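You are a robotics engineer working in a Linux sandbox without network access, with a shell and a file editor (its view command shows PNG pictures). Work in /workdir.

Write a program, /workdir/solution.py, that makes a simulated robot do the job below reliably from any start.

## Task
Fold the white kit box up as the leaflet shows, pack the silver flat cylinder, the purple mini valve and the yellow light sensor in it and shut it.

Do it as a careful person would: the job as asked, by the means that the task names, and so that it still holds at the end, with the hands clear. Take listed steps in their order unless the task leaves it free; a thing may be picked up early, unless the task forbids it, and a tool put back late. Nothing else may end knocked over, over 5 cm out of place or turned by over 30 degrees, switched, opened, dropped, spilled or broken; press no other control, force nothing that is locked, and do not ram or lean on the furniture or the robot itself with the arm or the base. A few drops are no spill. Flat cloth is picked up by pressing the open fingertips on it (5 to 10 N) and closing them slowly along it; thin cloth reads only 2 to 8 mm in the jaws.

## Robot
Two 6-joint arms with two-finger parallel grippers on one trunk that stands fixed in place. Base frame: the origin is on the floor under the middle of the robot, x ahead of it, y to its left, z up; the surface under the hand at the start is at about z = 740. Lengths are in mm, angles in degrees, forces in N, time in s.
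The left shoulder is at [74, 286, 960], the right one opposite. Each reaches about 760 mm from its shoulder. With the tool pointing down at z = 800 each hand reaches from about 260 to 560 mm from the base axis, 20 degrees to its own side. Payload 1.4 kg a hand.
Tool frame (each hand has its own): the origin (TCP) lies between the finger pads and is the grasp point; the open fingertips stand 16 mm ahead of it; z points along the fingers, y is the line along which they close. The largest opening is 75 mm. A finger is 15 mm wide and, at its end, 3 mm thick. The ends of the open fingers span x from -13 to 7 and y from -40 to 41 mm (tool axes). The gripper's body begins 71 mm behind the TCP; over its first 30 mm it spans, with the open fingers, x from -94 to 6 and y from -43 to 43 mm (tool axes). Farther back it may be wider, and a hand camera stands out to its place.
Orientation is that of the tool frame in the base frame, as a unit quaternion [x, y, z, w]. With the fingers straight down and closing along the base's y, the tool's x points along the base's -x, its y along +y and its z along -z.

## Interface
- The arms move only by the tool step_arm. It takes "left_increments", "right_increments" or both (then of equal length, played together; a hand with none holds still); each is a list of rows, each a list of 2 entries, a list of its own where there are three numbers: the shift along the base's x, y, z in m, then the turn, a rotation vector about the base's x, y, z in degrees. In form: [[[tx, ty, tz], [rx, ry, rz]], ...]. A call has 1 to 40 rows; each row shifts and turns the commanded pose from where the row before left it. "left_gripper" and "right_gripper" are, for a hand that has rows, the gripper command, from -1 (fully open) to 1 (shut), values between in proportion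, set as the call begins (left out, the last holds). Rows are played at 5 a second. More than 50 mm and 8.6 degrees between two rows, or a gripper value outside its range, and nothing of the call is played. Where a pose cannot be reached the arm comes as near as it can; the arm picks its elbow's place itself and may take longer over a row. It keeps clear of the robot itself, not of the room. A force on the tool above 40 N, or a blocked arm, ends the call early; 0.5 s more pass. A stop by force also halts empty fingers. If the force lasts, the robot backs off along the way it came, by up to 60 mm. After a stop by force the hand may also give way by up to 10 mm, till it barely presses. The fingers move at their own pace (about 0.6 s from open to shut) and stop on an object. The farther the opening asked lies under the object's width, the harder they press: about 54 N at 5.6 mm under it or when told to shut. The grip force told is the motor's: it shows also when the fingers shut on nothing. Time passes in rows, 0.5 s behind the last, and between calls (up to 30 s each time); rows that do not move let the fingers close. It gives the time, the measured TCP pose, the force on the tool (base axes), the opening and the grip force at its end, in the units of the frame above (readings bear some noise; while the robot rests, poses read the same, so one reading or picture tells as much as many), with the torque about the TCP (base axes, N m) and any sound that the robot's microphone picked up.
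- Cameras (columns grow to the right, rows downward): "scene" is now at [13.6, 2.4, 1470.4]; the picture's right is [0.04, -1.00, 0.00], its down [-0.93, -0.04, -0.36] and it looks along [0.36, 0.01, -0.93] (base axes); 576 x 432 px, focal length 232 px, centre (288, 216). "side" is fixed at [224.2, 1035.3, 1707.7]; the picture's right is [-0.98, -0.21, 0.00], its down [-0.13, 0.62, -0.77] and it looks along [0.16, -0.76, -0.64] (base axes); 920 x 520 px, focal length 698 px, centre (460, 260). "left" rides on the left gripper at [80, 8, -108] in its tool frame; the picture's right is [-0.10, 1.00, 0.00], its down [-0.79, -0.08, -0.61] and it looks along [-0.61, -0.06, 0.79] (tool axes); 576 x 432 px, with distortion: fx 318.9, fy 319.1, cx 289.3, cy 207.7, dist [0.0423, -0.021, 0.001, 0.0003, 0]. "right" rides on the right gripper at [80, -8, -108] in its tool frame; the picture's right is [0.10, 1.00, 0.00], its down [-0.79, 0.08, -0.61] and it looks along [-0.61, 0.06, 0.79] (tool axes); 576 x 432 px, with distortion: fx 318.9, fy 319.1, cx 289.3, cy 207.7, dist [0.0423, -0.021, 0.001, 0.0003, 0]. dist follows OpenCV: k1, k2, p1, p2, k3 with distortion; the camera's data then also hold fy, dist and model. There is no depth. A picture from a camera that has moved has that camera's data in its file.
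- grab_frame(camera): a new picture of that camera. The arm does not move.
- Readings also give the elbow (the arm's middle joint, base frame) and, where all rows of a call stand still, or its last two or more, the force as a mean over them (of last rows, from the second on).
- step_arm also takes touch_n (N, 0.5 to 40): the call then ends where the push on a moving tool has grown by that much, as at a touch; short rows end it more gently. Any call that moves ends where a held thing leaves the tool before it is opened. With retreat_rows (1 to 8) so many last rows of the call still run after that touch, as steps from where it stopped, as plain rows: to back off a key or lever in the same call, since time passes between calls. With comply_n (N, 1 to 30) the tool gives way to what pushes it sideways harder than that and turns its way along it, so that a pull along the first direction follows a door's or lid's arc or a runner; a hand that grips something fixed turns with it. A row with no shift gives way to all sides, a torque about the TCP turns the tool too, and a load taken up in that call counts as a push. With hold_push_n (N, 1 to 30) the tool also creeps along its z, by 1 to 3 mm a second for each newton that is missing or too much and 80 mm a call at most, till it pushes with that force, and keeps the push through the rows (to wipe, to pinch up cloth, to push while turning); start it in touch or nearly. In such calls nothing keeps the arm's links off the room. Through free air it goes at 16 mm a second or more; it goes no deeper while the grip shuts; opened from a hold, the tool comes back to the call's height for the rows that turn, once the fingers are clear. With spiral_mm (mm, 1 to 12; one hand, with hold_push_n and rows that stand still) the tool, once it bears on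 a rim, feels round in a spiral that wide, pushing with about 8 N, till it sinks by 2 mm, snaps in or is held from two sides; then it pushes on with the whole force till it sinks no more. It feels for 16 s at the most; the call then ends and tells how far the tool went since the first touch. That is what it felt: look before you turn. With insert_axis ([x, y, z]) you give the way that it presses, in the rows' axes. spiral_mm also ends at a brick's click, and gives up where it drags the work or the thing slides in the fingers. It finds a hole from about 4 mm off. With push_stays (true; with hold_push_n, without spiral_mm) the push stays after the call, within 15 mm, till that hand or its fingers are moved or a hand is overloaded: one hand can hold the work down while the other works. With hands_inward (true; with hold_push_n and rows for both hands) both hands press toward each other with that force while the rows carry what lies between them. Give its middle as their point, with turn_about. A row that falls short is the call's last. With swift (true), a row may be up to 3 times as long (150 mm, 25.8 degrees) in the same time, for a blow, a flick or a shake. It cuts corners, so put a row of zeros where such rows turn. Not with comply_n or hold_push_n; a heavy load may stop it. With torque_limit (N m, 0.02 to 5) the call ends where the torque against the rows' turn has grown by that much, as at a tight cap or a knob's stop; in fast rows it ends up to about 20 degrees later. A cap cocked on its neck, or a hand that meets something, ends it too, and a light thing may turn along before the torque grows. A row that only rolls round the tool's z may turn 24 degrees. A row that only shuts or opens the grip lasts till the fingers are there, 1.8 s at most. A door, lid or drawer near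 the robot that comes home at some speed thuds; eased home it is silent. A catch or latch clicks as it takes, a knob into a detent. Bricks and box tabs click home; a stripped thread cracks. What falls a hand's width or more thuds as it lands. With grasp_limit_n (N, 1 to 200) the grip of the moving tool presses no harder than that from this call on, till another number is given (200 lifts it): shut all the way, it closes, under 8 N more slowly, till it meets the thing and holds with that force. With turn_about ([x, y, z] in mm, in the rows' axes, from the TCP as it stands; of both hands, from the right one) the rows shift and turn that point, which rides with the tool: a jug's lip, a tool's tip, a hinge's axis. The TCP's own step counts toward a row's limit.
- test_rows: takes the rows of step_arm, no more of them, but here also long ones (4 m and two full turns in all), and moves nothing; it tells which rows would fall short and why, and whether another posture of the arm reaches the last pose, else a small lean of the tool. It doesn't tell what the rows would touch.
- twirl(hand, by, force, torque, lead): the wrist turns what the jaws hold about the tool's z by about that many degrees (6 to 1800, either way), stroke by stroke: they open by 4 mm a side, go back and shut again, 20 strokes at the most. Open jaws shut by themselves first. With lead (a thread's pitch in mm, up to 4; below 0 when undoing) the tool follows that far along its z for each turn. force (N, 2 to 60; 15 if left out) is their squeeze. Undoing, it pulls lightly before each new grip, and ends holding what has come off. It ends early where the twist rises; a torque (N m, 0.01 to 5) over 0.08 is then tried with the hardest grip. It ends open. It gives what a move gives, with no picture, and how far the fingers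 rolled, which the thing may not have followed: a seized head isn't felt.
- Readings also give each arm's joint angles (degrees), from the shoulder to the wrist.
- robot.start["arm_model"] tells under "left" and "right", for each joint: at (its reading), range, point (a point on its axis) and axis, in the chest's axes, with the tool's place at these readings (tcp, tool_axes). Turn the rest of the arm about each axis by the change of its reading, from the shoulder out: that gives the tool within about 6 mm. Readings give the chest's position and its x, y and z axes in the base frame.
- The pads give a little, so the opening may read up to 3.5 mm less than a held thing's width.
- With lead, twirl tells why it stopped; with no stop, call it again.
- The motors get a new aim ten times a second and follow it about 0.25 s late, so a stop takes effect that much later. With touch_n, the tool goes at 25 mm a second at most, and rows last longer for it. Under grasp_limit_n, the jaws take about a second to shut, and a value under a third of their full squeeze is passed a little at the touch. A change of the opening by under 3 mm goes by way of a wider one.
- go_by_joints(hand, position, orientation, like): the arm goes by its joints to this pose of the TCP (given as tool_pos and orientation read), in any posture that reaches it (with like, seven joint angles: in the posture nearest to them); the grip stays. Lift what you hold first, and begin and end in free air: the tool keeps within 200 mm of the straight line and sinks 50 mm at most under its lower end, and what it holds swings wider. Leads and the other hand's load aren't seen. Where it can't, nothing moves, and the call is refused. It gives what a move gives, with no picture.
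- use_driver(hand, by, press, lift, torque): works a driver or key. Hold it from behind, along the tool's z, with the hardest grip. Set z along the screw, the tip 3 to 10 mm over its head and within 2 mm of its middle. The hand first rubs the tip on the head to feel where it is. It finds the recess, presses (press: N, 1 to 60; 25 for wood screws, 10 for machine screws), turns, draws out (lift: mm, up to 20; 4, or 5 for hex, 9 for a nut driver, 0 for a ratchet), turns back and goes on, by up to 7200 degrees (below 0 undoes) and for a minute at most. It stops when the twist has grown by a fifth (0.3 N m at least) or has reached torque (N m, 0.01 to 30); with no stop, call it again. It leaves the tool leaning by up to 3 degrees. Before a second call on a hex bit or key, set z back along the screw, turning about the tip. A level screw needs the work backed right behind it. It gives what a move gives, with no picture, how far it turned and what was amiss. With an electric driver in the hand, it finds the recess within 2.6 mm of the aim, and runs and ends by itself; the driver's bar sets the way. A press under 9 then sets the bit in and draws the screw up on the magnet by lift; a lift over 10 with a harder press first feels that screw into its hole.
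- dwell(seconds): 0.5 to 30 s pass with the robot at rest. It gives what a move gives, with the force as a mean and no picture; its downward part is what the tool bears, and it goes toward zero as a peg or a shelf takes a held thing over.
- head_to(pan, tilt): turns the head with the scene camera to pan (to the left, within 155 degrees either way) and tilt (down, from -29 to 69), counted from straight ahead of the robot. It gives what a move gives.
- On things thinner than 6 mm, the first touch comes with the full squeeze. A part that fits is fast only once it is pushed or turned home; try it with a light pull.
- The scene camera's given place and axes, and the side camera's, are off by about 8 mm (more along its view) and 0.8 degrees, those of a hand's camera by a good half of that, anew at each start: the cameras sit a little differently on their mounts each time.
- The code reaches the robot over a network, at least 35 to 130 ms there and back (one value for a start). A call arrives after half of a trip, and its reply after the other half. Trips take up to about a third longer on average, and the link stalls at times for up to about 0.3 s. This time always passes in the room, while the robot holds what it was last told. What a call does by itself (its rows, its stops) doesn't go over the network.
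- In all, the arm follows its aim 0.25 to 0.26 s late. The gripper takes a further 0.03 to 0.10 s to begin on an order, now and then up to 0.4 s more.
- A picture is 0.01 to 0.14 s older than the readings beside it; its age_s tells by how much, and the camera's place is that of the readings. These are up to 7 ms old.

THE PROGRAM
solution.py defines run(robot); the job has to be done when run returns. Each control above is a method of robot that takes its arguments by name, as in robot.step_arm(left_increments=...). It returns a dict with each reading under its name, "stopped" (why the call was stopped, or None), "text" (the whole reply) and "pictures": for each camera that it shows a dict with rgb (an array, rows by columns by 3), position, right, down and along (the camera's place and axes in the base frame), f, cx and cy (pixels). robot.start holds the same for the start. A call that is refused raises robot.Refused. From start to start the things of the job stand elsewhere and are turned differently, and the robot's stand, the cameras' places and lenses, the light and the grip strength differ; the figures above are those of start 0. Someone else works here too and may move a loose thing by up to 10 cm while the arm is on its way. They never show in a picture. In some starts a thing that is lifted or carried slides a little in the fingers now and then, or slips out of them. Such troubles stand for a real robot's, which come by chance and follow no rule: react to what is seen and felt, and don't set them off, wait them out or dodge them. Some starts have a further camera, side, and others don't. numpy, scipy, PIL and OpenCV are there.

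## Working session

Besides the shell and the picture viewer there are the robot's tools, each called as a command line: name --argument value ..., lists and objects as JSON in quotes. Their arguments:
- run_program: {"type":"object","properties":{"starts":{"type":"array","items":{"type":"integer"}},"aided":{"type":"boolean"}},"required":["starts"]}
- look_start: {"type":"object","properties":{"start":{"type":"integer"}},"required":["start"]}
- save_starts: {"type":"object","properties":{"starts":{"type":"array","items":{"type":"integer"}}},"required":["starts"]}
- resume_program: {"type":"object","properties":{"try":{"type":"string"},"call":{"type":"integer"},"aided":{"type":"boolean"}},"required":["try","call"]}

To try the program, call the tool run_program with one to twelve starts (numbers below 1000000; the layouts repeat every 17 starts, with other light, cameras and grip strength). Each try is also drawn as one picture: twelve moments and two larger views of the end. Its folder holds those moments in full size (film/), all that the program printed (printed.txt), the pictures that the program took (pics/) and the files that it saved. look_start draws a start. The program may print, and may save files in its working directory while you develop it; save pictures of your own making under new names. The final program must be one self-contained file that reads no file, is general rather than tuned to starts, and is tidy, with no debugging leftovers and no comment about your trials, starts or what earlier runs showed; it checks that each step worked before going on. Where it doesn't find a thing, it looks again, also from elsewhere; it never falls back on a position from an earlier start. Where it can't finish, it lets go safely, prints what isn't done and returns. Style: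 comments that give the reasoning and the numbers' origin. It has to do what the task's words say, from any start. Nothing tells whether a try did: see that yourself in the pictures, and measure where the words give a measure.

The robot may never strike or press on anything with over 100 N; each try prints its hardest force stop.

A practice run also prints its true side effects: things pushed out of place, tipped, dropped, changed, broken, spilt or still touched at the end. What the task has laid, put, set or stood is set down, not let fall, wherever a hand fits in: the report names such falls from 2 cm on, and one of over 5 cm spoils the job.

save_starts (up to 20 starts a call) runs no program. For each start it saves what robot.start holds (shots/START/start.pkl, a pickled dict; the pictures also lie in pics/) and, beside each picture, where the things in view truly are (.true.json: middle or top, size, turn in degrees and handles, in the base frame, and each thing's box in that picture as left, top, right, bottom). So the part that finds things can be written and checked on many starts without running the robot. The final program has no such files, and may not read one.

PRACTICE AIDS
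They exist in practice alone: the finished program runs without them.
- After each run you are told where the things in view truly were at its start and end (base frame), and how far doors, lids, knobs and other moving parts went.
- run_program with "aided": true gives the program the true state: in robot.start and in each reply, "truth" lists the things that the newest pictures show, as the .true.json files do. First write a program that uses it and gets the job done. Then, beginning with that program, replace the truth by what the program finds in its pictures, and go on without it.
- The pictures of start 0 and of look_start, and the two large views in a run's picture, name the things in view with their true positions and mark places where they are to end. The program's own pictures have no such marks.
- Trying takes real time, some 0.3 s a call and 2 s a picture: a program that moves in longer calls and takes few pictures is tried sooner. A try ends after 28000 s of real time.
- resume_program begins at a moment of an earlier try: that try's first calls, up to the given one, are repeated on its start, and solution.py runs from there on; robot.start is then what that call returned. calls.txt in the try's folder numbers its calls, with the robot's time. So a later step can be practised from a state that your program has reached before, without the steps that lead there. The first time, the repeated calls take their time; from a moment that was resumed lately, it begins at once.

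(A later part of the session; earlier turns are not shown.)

```bash
cd /workdir && cat build && cat hooks.py && cat dry.py
```

```text
#!/bin/bash
# build [dev [stop_at [run_dir step]]]
cd /workdir
if [ "$1" != dev ]; then cat src/[1-9]*.py > solution.py
else ( cat src/[1-9]*.py | sed 's/^def run(robot):/def _run(robot, job):/; /^    job = Job(robot)$/d'; cat hooks.py; echo "STOP_AT = ${2:-99}"; [ -n "$X" ] && cat $X
  if [ -n "$3" ]; then echo "RESUME = '$(base64 -w0 runs/$3/ck_$4.pkl)'"; grep -m1 "^STEP $4 " runs/$3/log.txt >&2; else echo "RESUME = None"; fi ) > solution.py
fi
python3 -m py_compile solution.py && python3 -m pyflakes solution.py 2>/dev/null | head


# ============ development hooks ============
import base64, inspect, pickle, traceback, builtins, re
np.set_printoptions(precision=1, suppress=True, linewidth=250)
_log = open('log.txt', 'w')
def print(*a):
    _log.write(re.sub(r'\[ +', '[', re.sub(' +', ' ', ' '.join(str(x) for x in a))) + '\n'); _log.flush()
TRUE = {'back wall': 'back', 'lid': 'lid', 'lid flap': 'flap', 'front wall': 'front', 'wall top': 'top', 'inner wall': 'inner'}
for _k, _s in (('right', '+'), ('left', '-')):
    TRUE.update({_k + ' side': 'side' + _s, _k + ' front ear': 'front ear' + _s, _k + ' back ear': 'back ear' + _s, _k + ' lid wing': 'wing' + _s})
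class Spy:
    def __init__(s, robot, n=0): s.r, s.n, s.start, s.Refused, s.truth, s.last = robot, n, robot.start, robot.Refused, {}, None
    def __getattr__(s, name):
        def call(**k):
            r = getattr(s.r, name)(**k); s.n += 1
            if name == 'test_rows': return r
            s.last = r; s.truth = {t['name']: t for t in r.get('truth') or []}; return r
        return call
PROBE = False; cv2.setNumThreads(1)
TRUST = False
class D: job = spy = None; pics = []; told = {}; depth = 0
def truth():
    m = isinstance(D.job.rig.robot, Mirror); out = {}
    for n, t in D.spy.truth.items():
        if 'now' in t:
            k = TRUE.get(n[14:])
            if k: out[k.translate(str.maketrans('+-', '-+')) if m else k] = round(t['now'])
        elif n == 'white kit box' or n in PARTS:
            x, y, z = t['centre']; yaw = t['yaw']
            if m: y, yaw = -y, wrap(180 - yaw)
            out['box' if n[0] == 'w' else n.split()[-1]] = (round(x), round(y), round(yaw), round(z - 740)) + (('tilt', t['tilt']) if t.get('tilt') else ())
    return out
def news():
    t = truth(); ch = {k: v for k, v in t.items() if k not in D.told or (v != D.told[k] if isinstance(v, tuple) else abs(v - D.told[k]) > 1)}; D.told.update(ch)
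    return ' '.join(f"{k.replace(' ', '_')}={str(v).replace(' ', '')}" for k, v in ch.items())
def caller():
    f = inspect.currentframe().f_back.f_back; names = []
    while f:
        if f.f_code.co_name in dir(Job) and f.f_code.co_name not in ('attempt',) and not f.f_code.co_name.startswith('_'): names.append((f.f_code.co_name, f.f_lineno))
        f = f.f_back
    return '/'.join(n for n, _ in names[::-1][:2]) + (f':{names[-1][1]}' if names else '')
_play = Rig.play
def play(s, plans, *a, **k):
    try: _play(s, plans, *a, **k)
    finally:
        j = D.job; out = []
        for h in plans:
            arm = s.arms[h]; p = arm.tip()[0]; R = j.box.R if j.box else np.eye(3)
            out.append(f"{h[0]}{np.round(j.box.local(p) if j.box else p).astype(int)} e{np.round((p - arm.aim[0]) @ R).astype(int)} F{np.round(arm.load @ R).astype(int)} g{arm.gap:.0f}")
        if D.spy.last: out.append('ft ' + ' '.join(f"{length(np.array(D.spy.last.get((OTHER[h] if isinstance(s.robot, Mirror) else h) + '_ft_force', ZERO))):.0f}" for h in ('left', 'right')))
        if 'tuck_flap' in caller(): out.append('other ' + ' '.join(str(np.round(j.box.local(s.arms[h].tip()[0])).astype(int)) + f' room {s.arms[h].room(*s.arms[h].aim):.0f}' for h in SIDE if h not in plans))
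        known = ('stops so far', 'time', 'left_', 'right_', 'chest', 'head pan', 'left joints allow', 'right joints allow')
        extra = [l[:200] for l in D.spy.last['text'].split('\n') if l and not l.startswith(known)] if D.spy.last else []
        if PROBE:
            for h in plans:
                p, R, _ = forward(h, s.arms[h].command); P = hand_points(round(s.arms[h].gap)) @ R.T + p
                d = np.hypot(np.hypot(np.maximum(P[:, 0] - 160, 0), np.maximum(abs(P[:, 2] - 841) - 25, 0)), np.maximum(abs(P[:, 1]) - 435, 0)).min()
                if d < 32:
                    t = D.spy.test_rows(**{(OTHER[h] if isinstance(s.robot, Mirror) else h) + '_increments': [[[-0.004, 0, 0], [0, 0, 0]]] * 9})['text']; out.append(f'PLATE {d:.0f} ' + t[:150].replace('\n', '|'))
        print(' ', D.spy.n, caller(), *out, news(), *(['NOTE', extra] if extra else []))
Rig.play = play
_picture = Rig.picture
def picture(s, camera):
    v = _picture(s, camera); j = D.job; real = list(D.spy.last['pictures'].values())[0]
    pic = s.robot.picture(real) if isinstance(s.robot, Mirror) else real
    D.pics.append(dict(n=D.spy.n, cam=camera, tag=caller(), pic={**pic, 'rgb': cv2.imencode('.png', np.ascontiguousarray(pic['rgb']))[1]}, pose=(v.p, v.R, v.pivot), truth=truth(), box=j.box and (j.box.place, dict(j.box.angle))))
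    return v
Rig.picture = picture
_look = Bench.look
def look(s, camera, *g):
    before = s.box.place
    try:
        if not TRUST or not g: return _look(s, camera, *g)
        D.spy.grab_frame(camera=OTHER.get(camera, camera) if isinstance(s.rig.robot, Mirror) else camera)
        true = {n: truth().get(n, D.told.get(n, g[0].get(n, 0))) for x in g for n in x}
        try: _look(s, camera, true)
        except Setback: pass
        s.box = s.box.bent(true); return s.box.angle
    finally:
        t = truth(); h = sorted({n for x in g for n in x}); D.pics[-1].update(pose=(D.fitview.p, D.fitview.R, D.fitview.pivot), guesses=g, result=(s.box.place, dict(s.box.angle)))
        print(' ', D.spy.n, 'LOOK', camera, 'd', s.box.place - before, 'err', s.box.place - t['box'][:3] if 'box' in t else '?', *[f'{n}={s.box.angle[n]:.0f}({t.get(n)})' for n in h], D.fit, news())
Bench.look = look
_fit = View.fit
def fit(s, *a, **k):
    f = _fit(s, *a, **k)
    if getattr(D, 'fitview', None) is not s or f.support > D.best: D.fitview, D.best, D.fit = s, f.support, f'{len(f.hits)}/{len(f.sought)}'
    return f
View.fit = fit
_part = View.find_part
def find_part(s, name, *a, **k):
    p = _part(s, name, *a, **k); D.pics[-1].update(pose=(s.p, s.R, s.pivot)); print(' ', D.spy.n, 'PART', name, p, truth().get(name.split()[-1])); return p
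View.find_part = find_part
_adjust = Bench.adjust
def adjust(s):
    _adjust(s); z = np.hstack([a.misfit(a.errors, s.lies) for a in s.rig.arms.values()]); print(' ', D.spy.n, 'SIGHT', D.fit, 'chi', round((z**2).sum()), len(z), s.box.place, news())
Bench.adjust = adjust
CLASSES = {c.__name__: c for c in (Job, Rig, Arm, Box, Table, View, Mirror)}
def freeze(x):
    if isinstance(x, Spy): return ('@spy',)
    if isinstance(x, type): return None
    if isinstance(x, Mirror): return ('@mirror',)
    if isinstance(x, View): return ('@', 'View', {k: v for k, v in x.__dict__.items() if k in ('p', 'R', 'focal', 'centre', 'distortion')})
    if type(x).__name__ in CLASSES: return ('@', type(x).__name__, freeze(x.__dict__))
    if isinstance(x, dict): return {k: freeze(v) for k, v in x.items()}
    if isinstance(x, np.ndarray) and x.size > 50000 and x.dtype == np.float32: return np.uint8(np.clip(x, 0, 255))
    return x
def thaw(x):
    if isinstance(x, tuple) and x and isinstance(x[0], str):
        if x[0] == '@spy': return D.spy
        if x[0] == '@mirror': m = Mirror.__new__(Mirror); m.robot = D.spy; return m
        if x[0] == '@': o = CLASSES[x[1]].__new__(CLASSES[x[1]]); o.__dict__ = thaw(x[2]); return o
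    if isinstance(x, dict): return {k: thaw(v) for k, v in x.items()}
    if isinstance(x, np.ndarray) and x.size > 50000 and x.dtype == np.uint8: return np.float32(x)
    return x
import zlib
def run(robot):
    skip = 0
    if RESUME:
        skip, n, state = pickle.loads(zlib.decompress(base64.b64decode(RESUME))); D.spy = Spy(robot, n); D.job = thaw(state); D.job.rig.refused = robot.Refused
    else: D.spy = Spy(robot); D.job = Job(D.spy)
    job = D.job; count = [0]; real = Job.attempt
    def attempt(s, step, arguments, tries):
        k = count[0]; count[0] += 1
        if k < skip: return True
        if k >= STOP_AT: return False
        open(f'ck_{k}.pkl', 'wb').write(zlib.compress(pickle.dumps((k, D.spy.n, freeze(job)))))
        name = step.__name__ + str([a for a in arguments if isinstance(a, (str, int))] or '')
        def logged(*a):
            print('STEP', k, name, 'call', D.spy.n); ok = step(*a); print('DONE' if ok else 'FAILED', k, name); return ok
        return real(s, logged, arguments, tries)
    Job.attempt = attempt
    try: _run(robot, job)
    except Exception: print(traceback.format_exc())
    finally:
        pickle.dump(D.pics, open('log.pkl', 'wb')); print('END', D.spy.n, truth())
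"""dry run on a perfect robot: python3 dry.py START [x y yaw [x y yaw]] ; margins per step"""
import glob,sys,pickle,inspect,traceback,os
for _f in sorted(glob.glob('/workdir/src/[1-9]*.py')): exec(compile(open(_f).read(),_f,'exec'))
RV=rotation; exec(open('/workdir/meet.py').read()); CAP=np.load('/workdir/v/caps.npy')
np.set_printoptions(precision=1,suppress=True,linewidth=200)
ST=int(sys.argv[1]); ARG=list(map(float,sys.argv[2:])); V=os.environ.get('V')
start=pickle.load(open(f'shots/{ST}/start.pkl','rb'))
e=pickle.load(open(f'runs/054_start{ST if os.path.exists(f"runs/054_start{ST}") else 0}/log.pkl','rb'))[0][0]
T={t['name']:t for t in e['reply']['truth']}; k=T['white kit box']; tr=Box(*k['centre'][:2],k['yaw']); v=View(e['reply']['pictures']['scene'])
f=v.fit(tr,(12,8,5,3),[8,8,10,.8,.8,.8]); Q=tr.R@f.box.R.T; v.p,v.R=tr.p+Q@(v.p-f.box.p),Q@v.R; TB=Table(v,tr)
WHERE={n:np.r_[T[n]['centre'][:2],T[n]['yaw']] for n in PARTS}
if abs(k['yaw'])>90:
    tr=Box(tr.p[0],-tr.p[1],wrap(180-k['yaw'])); TB.far=np.roll(TB.far[::-1],1); TB.inland=np.roll(TB.inland[:,::-1],1,1); WHERE={n:p*[1,-1,-1] for n,p in WHERE.items()}
if os.environ.get('FUZZ'):
    rng=np.random.default_rng(int(os.environ['FUZZ'])); base=tr.place; W0=dict(WHERE)
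    def margins(b):
        P=np.vstack(b.outlines()); return (np.interp(P[:,1],TB.YS,TB.far)-P[:,0]).min(), P[:,0].min()-TB.edge
    m0=margins(tr)
    while True:
        tr=Box(*(base+rng.uniform(-1,1,3)*[35,70,20])); m=margins(tr)
        if m[0]>min(m0[0],15) and m[1]>min(m0[1],-40) and abs(tr.place[2])<50: break
    WHERE={}
    for n,p in W0.items():
        for _ in range(999):
            q=np.r_[p[:2]+rng.uniform(-90,90,2),rng.uniform(-180,180)]
            if TB.inside(*q[:2])[0]>40 and tr.distance(np.r_[q[:2],TABLE][None])>45 and all(length(q[:2]-o[:2])>85 for o in WHERE.values()) and length(q[:2]-shoulder('left' if q[1]>0 else 'right')[:2])<610: break
        WHERE[n]=q
    os.environ['E']=' '.join(map(str,rng.normal(0,3,3).clip(-6,6).round(1))); print('FUZZ',tr.place,os.environ['E'],{n[:3]:p.round() for n,p in WHERE.items()})
LIM=dict(joint=3,arms=12,plate=28,leaf=26,table=4)
class Fake:
    Refused=KeyError
    def __init__(s): s.start=start; s.t=0; s.gap={h:75 for h in SIDE}; s.n=0
    def reply(s):
        r=dict(stopped=None,text='heard: click' if job.box and job.box.angle['inner']>80 else ''); s.n+=1
        for h,a in job.rig.arms.items():
            q=a.goal; p,R,_=forward(h,q); r.update({h+'_tool_pos':p,h+'_orientation':Rotation.from_matrix(R).as_quat(),h+'_joint angles':np.insert(q,2,0),h+'_finger_gap':s.gap[h]})
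        return r
    def dwell(s,seconds): s.t+=seconds; return s.reply()
    def head_to(s,**k): return s.reply()
    def step_arm(s,**k):
        for h in SIDE:
            if h+'_gripper' in k: s.gap[h]=max((1-k[h+'_gripper'])*37.5,{45:25,12:9,25:9,40:2}.get(k.get('grasp_limit_n'),0))
        s.t+=len(k.get('left_increments') or k['right_increments'])*.2+.7; return s.reply()
F=Fake(); job=Job(F); E=[float(x) for x in os.environ.get('E','0 0 0').split()]
for _a in job.rig.arms.values(): _a.set_errors(np.r_[0,0,0,E,4*E[0],np.zeros(8)])
REC={h:[] for h in SIDE}; M={}; HIT={}
_lead=Arm.lead
def lead(s,q,force): c=_lead(s,q,force); REC[s.hand].append((q,force,c)); return c
Arm.lead=lead
def where():
    f=inspect.currentframe().f_back; n=[]
    while f:
        if f.f_code.co_name in dir(Job) and f.f_code.co_name!='attempt': n.append(f'{f.f_code.co_name}:{f.f_lineno}')
        f=f.f_back
    return '/'.join(n[::-1][:2])
_play=Rig.play; LAST={}
def play(s,plans,gaps_=None,*a,**k):
    g0=dict(F.gap); _play(s,plans,gaps_,*a,**k); w=where()
    def note(key,val,x=''):
        if val<M.get(key,(999,))[0]: M[key]=(val,w+' '+str(x))
    for i in range(max(map(len,REC.values()))):
        for h in SIDE:
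            if REC[h]: LAST[h]=REC[h][min(i,len(REC[h])-1)]
            elif h not in LAST: LAST[h]=(s.arms[h].q,ZERO,s.arms[h].q)
        G=gaps(*[links(h,LAST[h][2]) for h in SIDE],CAP); note('arms',G.min(),(i,G.argmin(),G.shape))
        for h in plans:
            q,force,c=LAST[h]; note('joint',min((q-JOINT_RANGE[:,0]).min(),(JOINT_RANGE[:,1]-q).min()),np.minimum(q-JOINT_RANGE[:,0],JOINT_RANGE[:,1]-q).argmin())
            H=hand_points(round(F.gap[h] if i>2 else g0[h])); p,R,_=forward(h,c); P=H@R.T+p
            d=np.hypot(np.hypot(np.maximum(P[:,0]-160,0),np.maximum(abs(P[:,2]-841)-25,0)),np.maximum(abs(P[:,1])-435,0)); note('plate',d.min(),H[d.argmin()].astype(int))
            p,R=s.arms[h].true_pose(q,force); P=H@R.T+p
            d=np.interp(P[:,1],TB.YS,TB.far)+.45*(P[:,2]-TABLE)-P[:,0]; note('leaf',d.min(),job.box and job.box.local(P[d.argmin()]).round()); note('table',P[:,2].min()-TABLE)
            if job.box:
                if not force.any(): P=np.vstack([P]+[p+R@[x,y*(F.gap[h]/2+1),z] for x in(-4,5) for y in(-1,1) for z in(4,15)]*('travel' in w or 'park' in w))
                for name,Rp,pp,(nn,o) in zip(NAMES,*job.box.frames(),HULLS):
                    X=(P-pp)@Rp
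                    if ((abs(X[:,2])<5)&((X[:,:2]@nn.T-o).max(1)<2)).any(): HIT.setdefault(h[0]+':'+name.replace(' ',''),w)
    for h in SIDE: REC[h].clear()
    if V: print('   ',w,*[f'{h[0]}{np.round(job.box.local(s.arms[h].aim[0]) if job.box else 0)} z{np.round(job.box.R.T@s.arms[h].aim[1][:,2]*10) if job.box else 0} q{np.round(s.arms[h].goal)}' for h in plans])
Rig.play=play
def begin(s): s.park(); s.box,s.table=tr,TB; return True
Job.begin=begin; Bench.find_box=lambda s:s.park(); Bench.scene=lambda s,*a:None
def calibrate(s,poses):
    for h in ('right','left'):
        P=poses(h); print('   sights',h,len(P))
        for p in P: s.travel(h,p,75,70)
        s.park(h)
    return True
Bench.calibrate=calibrate
LOOKS={}
def look(s,camera,*g):
    step=where().split(':')[0]; H={n for x in g for n in x}; key=(step,CUR[0]); k=LOOKS[key]=LOOKS.get(key,0)+1; a={}
    if step.startswith('loosen') and k==2: a={n:{'front':13,'lid':6,'back':1,'flap':0}.get(n,11) for n in H}
    if step=='fold_side' and k==2: a={n:87 for n in H}
    if step=='fold_ear' and k==2: a={n:90 for n in H if 'ear' in n}
    if step=='raise_front': a=dict(front=42,top=44,inner=1)
    if step=='raise_lid': a=dict(back=33,lid=15,flap=-17)
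    if step=='fold_wing': a={n:90 for n in H if 'wing' in n}
    if step=='fold_flap': a=dict(back=25,flap=52)
    s.box=s.box.bent(a); return s.box.angle
CUR=[0]
Bench.look=look
Packer.locate=lambda s,name,view=None:(s.park(),WHERE[name])[1]; Packer.spy=lambda s,h,name,near,reach:WHERE[name]
_put=Packer.put
def put(s,p,R,h): n=s.held[1]; WHERE[n]=np.r_[p[:2],heading(R[:,0])]; print('   put',n,WHERE[n],'tilt',s.held[2]); _put(s,p,R,h)
Packer.put=put
_pull=Packer.drag
def pull(s,h,n,p): _pull(s,h,n,p); WHERE[n]=np.r_[s.rig.arms[h].aim[0][:2],p[2]]; print('   pulled',n,WHERE[n])
Packer.drag=pull
_choose=Job.choose_places
def choose(s):
    t=time.time(); _choose(s)
    if ARG: s.work_place=np.array(ARG[:3])
    if ARG[3:]: s.lid_place=np.array(ARG[3:6])
    print('places',s.work_place,s.lid_place,'edge',TB.edge,'far',TB.far.min(),'box',s.box.place,{n[:3]:p for n,p in WHERE.items()},round(time.time()-t,1))
Job.choose_places=choose
SH=[0]
def shows(s): s.park(); SH[0]+=1; return SH[0]==1
Job.parts_show=shows
import time
if __name__=='__main__':
 for what,step,args,tries in job.steps():
    CUR[0]+=1
    for _ in range(tries):
        try: ok=step(*args)
        except Setback as e: ok=True; print('SETBACK',e,[f'{x.name}:{x.lineno}' for x in traceback.extract_tb(e.__traceback__)[1:3]]); [REC[h].clear() for h in SIDE]; job.let_go()
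        if ok: break
    else: print('never done')
    print(f'{step.__name__}{args if step.__name__!="calibrate" else ""}'[:26].ljust(26),*[f'{k} {v:.0f}'+(f'!({w})' if v<LIM[k] else '') for k,(v,w) in M.items() if v<LIM[k]+25 or k=='joint'],*[f'{k}({w})' for k,w in HIT.items()]); M.clear(); HIT.clear()
 job.let_go(); print('time',round(F.t),'calls',F.n)
```

```bash
cd /workdir && cat -n src/7_fold.py | sed -n 1,440p
```

```text
     1	# ---------------------------------------------------------------------------------------------
     2	# Folding
     3	# ---------------------------------------------------------------------------------------------
     4	# Way points are in the box's axes; the hinges' and edges' numbers are those of make_panels().
     5	# Angles to fold to follow from how this card springs back: folded to 40, 90 or 150 degrees it
     6	# comes to rest at about 13, 45 or 80, and 15 s of holding add another 9.
     7	
     8	SIDE_ANGLES, EAR_ANGLES = range(0, 100, 14), range(-12, 110, 17)   # where a look seeks them
     9	LID = ('back', 'lid', 'flap')
    10	# The lid when shut, and when it has sprung back from being raised, half shut and shut.
    11	SHUT, *SPRUNG = (dict(zip(LID, angles))
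    12	                 for angles in ((88, 94, 88), (22, 21, 52), (37, 40, 56), (47, 47, 66)))
    13	END_ON = np.array([[-1, 0, 0], [0, 0, -1], [0, -1, 0.0]])   # fingers toward -v, astride the card
    14	ASKEW = rot_z(18) @ END_ON      # the same with the wrist nearer the robot, where it reaches farther
    15	
    16	
    17	def polar(angle):
    18	    """Along and across a panel that has risen by angle about a hinge along v."""
    19	    return np.array([cos(angle), 0, sin(angle)]), np.array([-sin(angle), 0, cos(angle)])
    20	
    21	
    22	def inner_wall(angles, r=48.1):
    23	    """The point r along the inner wall at these angles of front, top and inner, with the wall's
    24	    direction and its normal."""
    25	    total = np.cumsum(angles)
    26	    ways = np.c_[0 * total, -cos(total), sin(total)]
    27	    return np.array([-10, -81.5, 1.5]) + [48, 6.9, r] @ ways, ways[2], np.cross(ways[2], [1, 0, 0])
    28	
    29	
    30	class Job(Packer):
    31	    """Each step returns whether it is seen to have worked, and may be called again if not."""
    32	
    33	    def expect(self, angles):
    34	        self.box = self.box.bent(angles)
    35	
    36	    def overhangs(self):
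    37	        return self.box.p[0] - 140 < self.table.edge - 2
    38	
    39	    def over_side(self, s, v):
    40	        """Bring the right hand's outer finger over a side's edge, look, and return its axes.
    41	
    42	        The fingers lean toward the lid so that the wrist stays clear of the other arm. Going down,
    43	        the hand will also lean outward a little, so that the inner finger stays off the card.
    44	        """
    45	        R = tool(90, 20)
    46	        self.rig.arms['right'].use([4, -s * 28, TIP + 1])
    47	        self.travel('right', self.at([149 * s, v, 85], R), 56, 85)
    48	        self.look('right', {named('side', s): SIDE_ANGLES})
    49	        return rot_y(8 if s > 0 else -6) @ R
    50	
    51	    def loosen_side(self, s):
    52	        """Break the side's crease, so that its edge stands off the table.
    53	
    54	        A fingertip can't lift the short, stiff side while it lies flat. So the left hand pins the
    55	        side, and the right one lifts the whole blank by its opposite edge, with five times the
    56	        lever.
    57	        """
    58	        rig, name, M = self.rig, named('side', s), np.array([-s, 1, 1])
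    59	        self.pin('left', 107 * s, 5, tool(-70 if s > 0 else -90, 30), 16)
    60	        R = self.over_side(-s, -20)
    61	        offset = ZERO
    62	
    63	        def to(p, force=ZERO):
    64	            return self.at(M * p + offset, R, M * force)
    65	
    66	        def arc(angle, press, lift):
    67	            along, across = polar(angle)
    68	            return to([-91.5, -20, 0] + 231.5 * along, lift * across - press * along)
    69	
    70	        rig.move('right', to([150, -20, 22]))
    71	        rig.settle('right')
    72	        # A flat edge is only caught with the fingertip pressed on the table beside it.
    73	        down = -UP * (self.box.angle[named('side', -s)] < 6)
    74	        rig.move('right', to([148, -20, 2] + 3 * down), to([148, -20, 2] + 2 * down, 4 * down),
    75	                 step=5)
    76	        rig.move('right', to([139, -20, 2] + 2 * down, [-3, 0, 0] + 3 * down),
    77	                 to([139, -20, 2] + 2 * down, [-6, 0, 0] + 2 * down), step=4)
    78	        offset = np.clip(self.where('right') - M * [140, -20, 0], -6, 6) * [1, 1, 0]
    79	        rig.move('right', arc(2, 6, 0.4), arc(5, 6, 1), step=5)
    80	        rig.move('right', *[arc(a, 6, 1.5) for a in np.linspace(10, 40, 5)], step=12)
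    81	        rig.move('right', *[arc(a, 4, 0) for a in np.linspace(32, 10, 4)], arc(7, 2, 0), step=20)
    82	        offset = ZERO
    83	        rig.move('right', to([152, -20, 25]), to([146, -30, 60]), to([120, -130, 100]))
    84	        self.rise('left', 80)
    85	        self.travel('left', self.at([0, 160, 110], tool(-80, 30)))
    86	        self.over_side(s, -45)
    87	        self.travel('right', self.at([0, -150, 110], R))
    88	        return self.box.angle[name] > 6
    89	
    90	    def loosen_overhang(self):
    91	        """Where the near side overhangs the table, a slanting pad gets under its edge."""
    92	        rig = self.rig
    93	        self.pin('left', -15, 45, rot_x(-30) @ DOWN, 22)
    94	        self.over_side(-1, -45)
    95	        # Wide open and leaning as far as the plate allows, the inner finger stays off the floor.
    96	        rig.arms['right'].use([2, 37.5, TIP - 8])
    97	        R = rot_y(-9) @ tool(90, 5)
    98	
    99	        def edge(angle, press, lift, short=0):
   100	            along, across = (way * [-1, 1, 1] for way in polar(angle))
   101	            p = [-91.5, -45, 0] + (48.5 + short) * along
   102	            return self.at(p, R, lift * across - press * along)
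   103	
   104	        rig.move('right', self.at([-148, -45, 30], R), gap=75, wait=2)
   105	        rig.settle('right')
   106	        rig.move('right', edge(0, 0, 0, 8), step=6)
   107	        rig.move('right', edge(0, 1, 0), edge(0, 6, 0), step=4)
   108	        rig.move('right', edge(8, 6, 2), edge(16, 6, 3.5), edge(30, 5, 4), edge(45, 3, 4.5), step=4)
   109	        rig.move('right', edge(30, 2, 2), edge(16, 0, 0), edge(16, 0, 0, 8), step=6)
   110	        self.over_side(-1, -45)
   111	        return self.box.angle['side-'] > 6
   112	
   113	    def fold_side(self, s):
   114	        """The pad carries the edge up, then pushes the wall in as far as the ears' roots allow."""
   115	        rig, name, M = self.rig, named('side', s), np.array([s, 1, 1])
   116	        self.pin('left', -15, 45, rot_x(-30) @ DOWN, 22)
   117	        upright = self.over_side(s, -45)
   118	        start, offset, extra = self.box.angle[name], ZERO, ZERO
   119	        if start > 80:
   120	            return True
   121	
   122	        def to(p, force=ZERO, lean=0):
   123	            p, R, force = self.at(M * (p + offset), rot_y(s * lean) @ upright, M * force)
   124	            return p, R, force + extra
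   125	
   126	        def edge(angle, press=0, lift=0, short=0):
   127	            along, across = polar(angle)
   128	            return to([91.5 + short, -45, -6.5] + 48.5 * along - 1.5 * across,
   129	                      lift * across - press * along)
   130	
   131	        def face(angle, r, push, lean=0):
   132	            along, across = polar(angle)
   133	            return to([91.5, -45, 1.5] + r * along - 1.5 * across, push * across, lean)
   134	
   135	        rig.move('right', to([149, -45, 22]) if start < 25 else edge(start, short=14))
   136	        rig.settle('right')
   137	        if start < 25:
   138	            # Pushed end on, the side doesn't give, so the finger feels where it really is.
   139	            u = 91 + 48.5 * cos(start)
   140	            rig.move('right', to([148, -45, 1]), step=5)
   141	            rig.move('right', to([u, -45, 1], [-1, 0, 0]), to([u, -45, 2], [-5, 0, 0]), step=4)
   142	            offset = np.array([np.clip(s * self.where('right')[0] - u, -8, 8), 0, 0])
   143	        rise = ((32, 3, 4), (45, 2, 4.5), (60, 1, 4.5), (75, 0, 4.5), (90, 0, 4.2))
   144	        rig.move('right', edge(20, 4, 2) if start < 25 else edge(start),
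   145	                 *[edge(*each) for each in rise if each[0] > start + 5], step=6)
   146	        # The wall has to follow before the finger goes lower, or the lever gets too short.
   147	        for stage in ((110, 39, 4), (130, 38, 4.5, 5), (145, 38, 9, 8)):
   148	            extra = extra + rig.insist('right', rounds=2)
   149	            rig.move('right', face(*stage), step=6)
   150	        rig.dwell(20)
   151	        extra = ZERO
   152	        rig.move('right', face(120, 42, 2, 5), face(95, 42, 0), face(70, 46, 0), step=10)
   153	        self.rise('right', 85)
   154	        # The ears' roots bear on the flat walls in the overfold and are left splayed out.
   155	        self.expect({named(ear, s): -14 for ear in ('front ear', 'back ear')})
   156	        return self.look('right', {name: SIDE_ANGLES})[name] > 80
   157	
   158	    def fold_ear(self, hand, s):
   159	        """Pinch the ear and wind it in with the wrist; a push would only tip the soft side over."""
   160	        rig, t = self.rig, SIDE[hand]
   161	        name, side = named('back ear' if t > 0 else 'front ear', s), named('side', s)
   162	        M = np.array([s, t, 1])
   163	        if self.pins.get(OTHER[hand]) != (-30, -106 * t):
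   164	            self.rise(OTHER[hand], 100)
   165	            self.travel(hand, self.at([-30, 190 * t, 125], tool(-30 * t, 10)), height=100)
   166	        self.pin(OTHER[hand], -30, -106 * t, rot_x(25 * t) @ DOWN, 15)
   167	        rig.arms[hand].use([0, 0, TIP])
   168	
   169	        def to(angle, z=35, wrist=None):
   170	            def along(a):
   171	                return M * [-sin(a), cos(a), 0]
   172	            hinge = M * [91.5 + 40 * cos(self.box.angle[side]), 78.3, z]
   173	            # High over the far ear the hand has to lean to be in reach.
   174	            lean = (z - 35) / 4.5 * (s > 0)
   175	            R = tool(heading(-s * along(angle if wrist is None else wrist)), lean)
   176	            return self.at(hinge + (42 if s > 0 else 36) * along(angle), R)
   177	
   178	        def wrist_for(angle):
   179	            # The wrist's roll doesn't span the fold, so it may start askew and draw the ear round.
   180	            return next((a for a in np.arange(angle, angle + 70, 3)
   181	                         if rig.arms[hand].room(*to(angle, 95, a)[:2]) > 8), angle + 70)
   182	
   183	        def look():
   184	            leans = self.box.angle[side] - np.r_[0, 14]
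   185	            return self.look(hand, {name: EAR_ANGLES, side: leans})[name]
   186	
   187	        start = self.box.angle[name]
   188	        self.travel(hand, to(start, 95, wrist_for(start)), 36)
   189	        start = look()
   190	        # An ear short of square would stand in the way of its wall.
   191	        if start > 84:
   192	            return True
   193	        wrist = wrist_for(start)
   194	        rig.move(hand, to(start, 95, wrist), to(start, 62, wrist))
   195	        rig.settle(hand)
   196	        rig.move(hand, to(start, 35, wrist), step=10)
   197	        if self.where(hand)[2] > 44:
   198	            raise Setback(f'a finger has landed on the {name}')
   199	        rig.pinch(hand, to(wrist), 20)
   200	        rig.move(hand, *[to(a) for a in np.linspace(wrist, 155, 13)[1:]], turn=7)
   201	        rig.dwell(14)
   202	        rig.move(hand, *[to(a) for a in np.linspace(155, 90, 6)[1:]], turn=7)
   203	        rig.open(hand, 36)
   204	        rig.move(hand, to(90, 60), to(90, 95))
   205	        return look() > 84
   206	
   207	    def pin_for_front(self):
   208	        if self.pins.get('left') != (0, 62):
   209	            self.rise('left', 100)
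   210	            self.travel('right', self.at([0, -190, 130], rot_x(30) @ DOWN), height=100)
   211	        self.pin('left', 0, 62, tool(-90, 34), 22)
   212	
   213	    def loosen_front(self):
   214	        """Lift the inner wall's end by friction, so that the front wall stays off the table.
   215	
   216	        Leaning 30 degrees, the fingertip's corner meets the middle of the card's 3 mm edge. Leaning
   217	        45, it wedges under an edge that a first stroke has left a little off the table.
   218	        """
   219	        rig, R, offset = self.rig, rot_x(45 if self.tried % 2 else 30) @ DOWN, ZERO
   220	        self.pin_for_front()
   221	        rig.arms['right'].use([1, -10, TIP])
   222	
   223	        def to(v, z, force=ZERO):
   224	            return self.at([-10, v, z], R, force)
   225	
   226	        def arc(angle, press, lift):
   227	            p, along, across = inner_wall([angle, 0, 0])
   228	            return self.at(p + offset, R, lift * across - press * along)
   229	
   230	        self.travel('right', to(-195, 90), 20)
   231	        if self.look('right', {'front': (0, 13, 26)})['front'] > 7:
   232	            return True
   233	        rig.move('right', to(-195, 22))
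   234	        rig.settle('right')
   235	        rig.move('right', to(-194, 1), to(-194, 2, -4 * UP), step=5)
   236	        rig.move('right', to(-184, 2, [0, 3, -3]), to(-184, 2, [0, 8, -2]), step=4)
   237	        offset = np.clip(self.where('right') - [-10, -184.5, 0], -6, 6) * [1, 1, 0]
   238	        rig.move('right', arc(4, 8, 0.5), arc(10, 8, 1.5), step=5)
   239	        rig.move('right', arc(20, 8, 2), arc(30, 7, 2), arc(45, 6, 2), step=8)
   240	        rig.move('right', arc(35, 3, 1), arc(22, 1, 0), step=10)
   241	        rig.move('right', to(-198, 35), to(-195, 90))
   242	        return self.look('right', {'front': (0, 13, 26)})['front'] > 7
   243	
   244	    def raise_front(self):
   245	        """With a finger under it, bring the front wall up to the ears and bend its top over."""
   246	        rig, start = self.rig, self.box.angle['front']
   247	        self.pin_for_front()
   248	        rig.arms['right'].use([1, -10, TIP])
   249	
   250	        def edge(angles, lean, push, short=0):
   251	            p, _, across = inner_wall(angles)
   252	            R = rot_x(lean) @ DOWN
   253	            return self.at(p - 1.5 * across + R @ [0, -short, 11], R, push * across)
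   254	
   255	        def face(angles, push):
   256	            p, _, across = inner_wall(angles, 37)
   257	            return self.at(p - 1.5 * across, rot_x(10) @ DOWN, push * across)
   258	
   259	        self.travel('right', self.at([-10, -198, 35 + start], rot_x(45) @ DOWN), 20, 60)
   260	        rig.move('right', edge([start, 0, 0], 40, 0, 8), step=8)
   261	        rig.move('right', edge([start, 0, 0], 40, 0), edge([30, 6, 6], 32, 2),
   262	                 edge([45, 7, 7], 25, 2), edge([60, 7, 7], 18, 2), edge([75, 7, 7], 10, 2),
   263	                 face([90, 7, 7], 2.2), step=8)
   264	        rig.move('right', face([90, 20, 14], 3.5), face([90, 35, 25], 4), face([90, 50, 40], 4.5),
   265	                 step=6)
   266	        rig.dwell(5)
   267	        rig.move('right', face([90, 35, 25], 2), face([80, 25, 20], 1), face([60, 20, 15], 0),
   268	                 face([40, 15, 10], 0), step=12)
   269	        self.rise('right', 115)
   270	        return self.look_at_front()['front'] > 35
   271	
   272	    def look_at_front(self):
   273	        self.rig.arms['right'].use([0, 0, TIP])
   274	        self.travel('right', self.at([-10, -165, 130], rot_x(15) @ DOWN), 55, 115)
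   275	        # Flat, raised, sprung back from a roll that failed, and rolled over.
   276	        return self.look('right', *[dict(zip(('front', 'top', 'inner'), angles)) for angles in (
   277	            (13, 0, 0), (25, 45, 1), (43, 43, 1), (55, 55, 20), (52, 55, 57), (19, 55, 57),
   278	            (90, 80, 99), (90, 71, 109))])
   279	
   280	    @contextmanager
   281	    def giving_way(self):
   282	        """When card gives way between the right jaws, the robot may take it for something dropped
   283	        and stop. That also ends the left hand's push, which is taken up again."""
   284	        try:
   285	            yield
   286	        except Slip:
   287	            left = self.rig.arms['left']
   288	            pressing = (*left.aim, left.force)
   289	            for _ in range(3):
   290	                for arm in self.rig.arms.values():
   291	                    arm.let_rest()
   292	                with suppress(Slip):
   293	                    self.rig.move('left', pressing, step=4)
   294	                    return
   295	            raise
   296	
   297	    def level_inner_wall(self, start):
   298	        """The inner finger lays the inner wall level; the other comes down outside the front."""
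   299	        rig = self.rig
   300	        rig.arms['right'].use([1, 27.5, TIP])
   301	
   302	        def face(angles, lean, push, short=0, up=0):
   303	            p, _, across = inner_wall(angles, 37)
   304	            return self.at(p - (1.5 + short + 5 * abs(across[1])) * across + up * UP,
   305	                           rot_x(lean) @ DOWN, push * across)
   306	
   307	        def bent(front, more):
   308	            # How the bend is shared between the top's two creases hardly moves the wall.
   309	            return np.r_[front, min(start[1] + start[2] + more, 100) * np.array([0.56, 0.44])]
   310	
   311	        self.travel('right', face(start, 10, 0, 12, 35), 55, 115)
   312	        rig.move('right', face(start, 10, 0, 10))
   313	        rig.move('right', face(start, 10, 0), face(bent(72, 7), 10, 1), face(bent(90, 19), 8, 2),
   314	                 step=8)
   315	        rig.move('right', face(bent(90, 35), 4, 3.5), face(bent(90, 100), 0, 4.5), step=6)
   316	
   317	    def lift_front_wall(self, start):
   318	        """Sprung back from a roll, the inner wall is too level to push on. The outer finger lifts
   319	        the front wall instead, while the inner one passes over the inner wall's end."""
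   320	        rig, arm = self.rig, self.rig.arms['right']
   321	        arm.use([1, -37.5, TIP])
   322	
   323	        def outside(angle, push, short=0, up=0):
   324	            along, across = np.array([[0, -cos(angle), sin(angle)], [0, sin(angle), cos(angle)]])
   325	            p = [-10, -81.5 - short, 1.5 + up] + 40 * along - 3 * across
   326	            return self.at(p, rot_x(max(25, 80 - angle)) @ DOWN, push * across)
   327	
   328	        self.travel('right', outside(start, 0, 25, 45), 75, 115)
   329	        rig.move('right', outside(start, 0, 25), outside(start, 0, 8), step=12)
   330	        rig.move('right', *[outside(a, 2.5) for a in np.linspace(start, 90, 5)], step=6)
   331	        arm.use([1, -26.5, TIP])
   332	        rig.move('right', outside(90, 2.5), gap=53, wait=2)
   333	        rig.move('right', self.at([-10, -87, 41], DOWN, [0, 1.5, -2]), step=4)
   334	
   335	    def wipe_inner_wall(self):
   336	        """The jaws narrow as they sink, which wipes the inner wall down and back."""
   337	        for gap, v, z, push in ((53, -94, 38, 5), (44, -85, 33, 5), (30, -85, 20, 9),
   338	                                (30, -85, 10, 7)):
   339	            self.rig.arms['right'].use([1, -gap / 2, TIP])
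   340	            with self.giving_way():
   341	                self.rig.move('right', self.at([-10, v, z], DOWN, -push * UP), gap=gap, step=4,
   342	                              wait=2, grasp_limit_n=200)
   343	            if z < 35 and (self.where('right')[2] > 44 or self.where('right')[1] < -98):
   344	                raise Setback('the jaws have not come astride the front wall')
   345	
   346	    def close_inner_wall(self):
   347	        """Pinch the inner wall flat on the ears, low down, where the jaws have a long lever.
   348	
   349	        Returns whether the jaws came to the double wall's 9 mm; a finger may stick higher up.
   350	        """
   351	        rig, arm = self.rig, self.rig.arms['right']
   352	        arm.use([1, -5, TIP])
   353	        with self.giving_way():
   354	            if rig.pinch('right', self.at([-10, -85, 10], DOWN, -UP), 40, step=4) < 5:
   355	                raise Setback('the jaws missed the front wall')
   356	        closed = arm.gap < 11
   357	        # Let go at once, the inner wall could spring past its slots.
   358	        with self.giving_way():
   359	            rig.open('right', max(13, arm.gap + 4))
   360	        with self.giving_way():
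   361	            rig.open('right', 20, self.at([-10, -86, 12]))
   362	        return closed
   363	
   364	    def seat_tabs(self):
   365	        """The tabs stand on their slots' rims. A light pinch lets the wall slide down into them."""
   366	        rig, arm, grip = self.rig, self.rig.arms['right'], self.at([-10, -80, 24])
   367	        arm.use([1, 0, TIP])
   368	        for squeeze, push in ((9, 17), (9, 19), (16, 21), (9, 21)):
   369	            with self.giving_way():
   370	                rig.move('right', grip, gap=20)
   371	                rig.settle('right')
   372	                # If the wall reads thicker than it is, the tabs are short of the slots.
   373	                if rig.pinch('right', grip, squeeze) > 12:
   374	                    break
   375	                rig.move('right', self.at([-10, -80, 14], DOWN, -push * UP), step=4)
   376	                rig.move('right', arm.tip())
   377	            if rig.clicks >= 2:
   378	                return
   379	        rig.open('right', 20, grip)
   380	        rig.move('right', self.at([-10, -81, 12]), step=6)
   381	
   382	    def roll_front(self):
   383	        """Roll the inner wall over the ears, and push its two tabs home in the floor's slots."""
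   384	        rig = self.rig
   385	        if rig.clicks >= 2:
   386	            return True
   387	        self.pin_for_front()
   388	        self.look_at_front()
   389	        start = [self.box.angle[name] for name in ('front', 'top', 'inner')]
   390	        if start[2] < 80:
   391	            if start[1] + start[2] < 90:
   392	                self.level_inner_wall(start)
   393	            else:
   394	                self.lift_front_wall(start[0])
   395	            self.wipe_inner_wall()
   396	        else:
   397	            rig.arms['right'].use([1, 0, TIP])
   398	            self.travel('right', self.at([-10, -78, 85]), 30)
   399	            rig.move('right', self.at([-10, -78, 12]), step=10)
   400	            if self.where('right')[2] > 40:
   401	                raise Setback('a finger has landed on the front wall')
   402	        self.expect({'front': 90, 'top': 82, 'inner': 98})
   403	        # Unlocked, the walls spring apart once the jaws are gone, so these stay and try again.
   404	        for _ in range(6):
   405	            if rig.clicks < 2 and self.close_inner_wall():
   406	                self.seat_tabs()
   407	        rig.open('right', max(24, rig.arms['right'].gap + 10))
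   408	        self.rise('right', 100)
   409	        return rig.clicks >= 2
   410	
   411	    def on_front_wall(self, tipped=0):
   412	        """The right hand's grip on the double wall, with the tray tipped about its front edge."""
   413	        turn = rot_x(tipped)
   414	        return self.at([-10, -83, 0] + turn @ [0, 5, 26], turn @ DOWN, -tipped / 7 * UP)
   415	
   416	    def take_front_wall(self):
   417	        self.rig.arms['right'].use([1, 0, TIP])
   418	        self.travel('right', self.at([-10, -78, 85]), 30)
   419	        self.look('right')
   420	        self.rig.move('right', self.on_front_wall())
   421	        if self.rig.pinch('right', self.on_front_wall(), 25) < 5:
   422	            raise Setback('the jaws missed the front wall')
   423	
   424	    def leave_front_wall(self):
   425	        self.rig.open('right', 30)
   426	        self.rig.move('right', self.at([-10, -78, 85]))
   427	        self.look('right')
   428	
   429	    def shift_tray(self):
   430	        """Slide the tray by its front wall to where the left hand reaches both wings."""
   431	        if self.lies_at(self.lid_place, 9):
   432	            return True
   433	        self.travel('left', self.at([0, 250, 130], rot_x(-45) @ DOWN), height=100)
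   434	        self.take_front_wall()
   435	        self.box = Box(*self.lid_place, self.box.angle)
   436	        self.rig.move('right', self.on_front_wall(), step=12, turn=3)
   437	        self.rig.settle('right')
   438	        self.leave_front_wall()
   439	        return self.lies_at(self.lid_place, 9)
   440	
```

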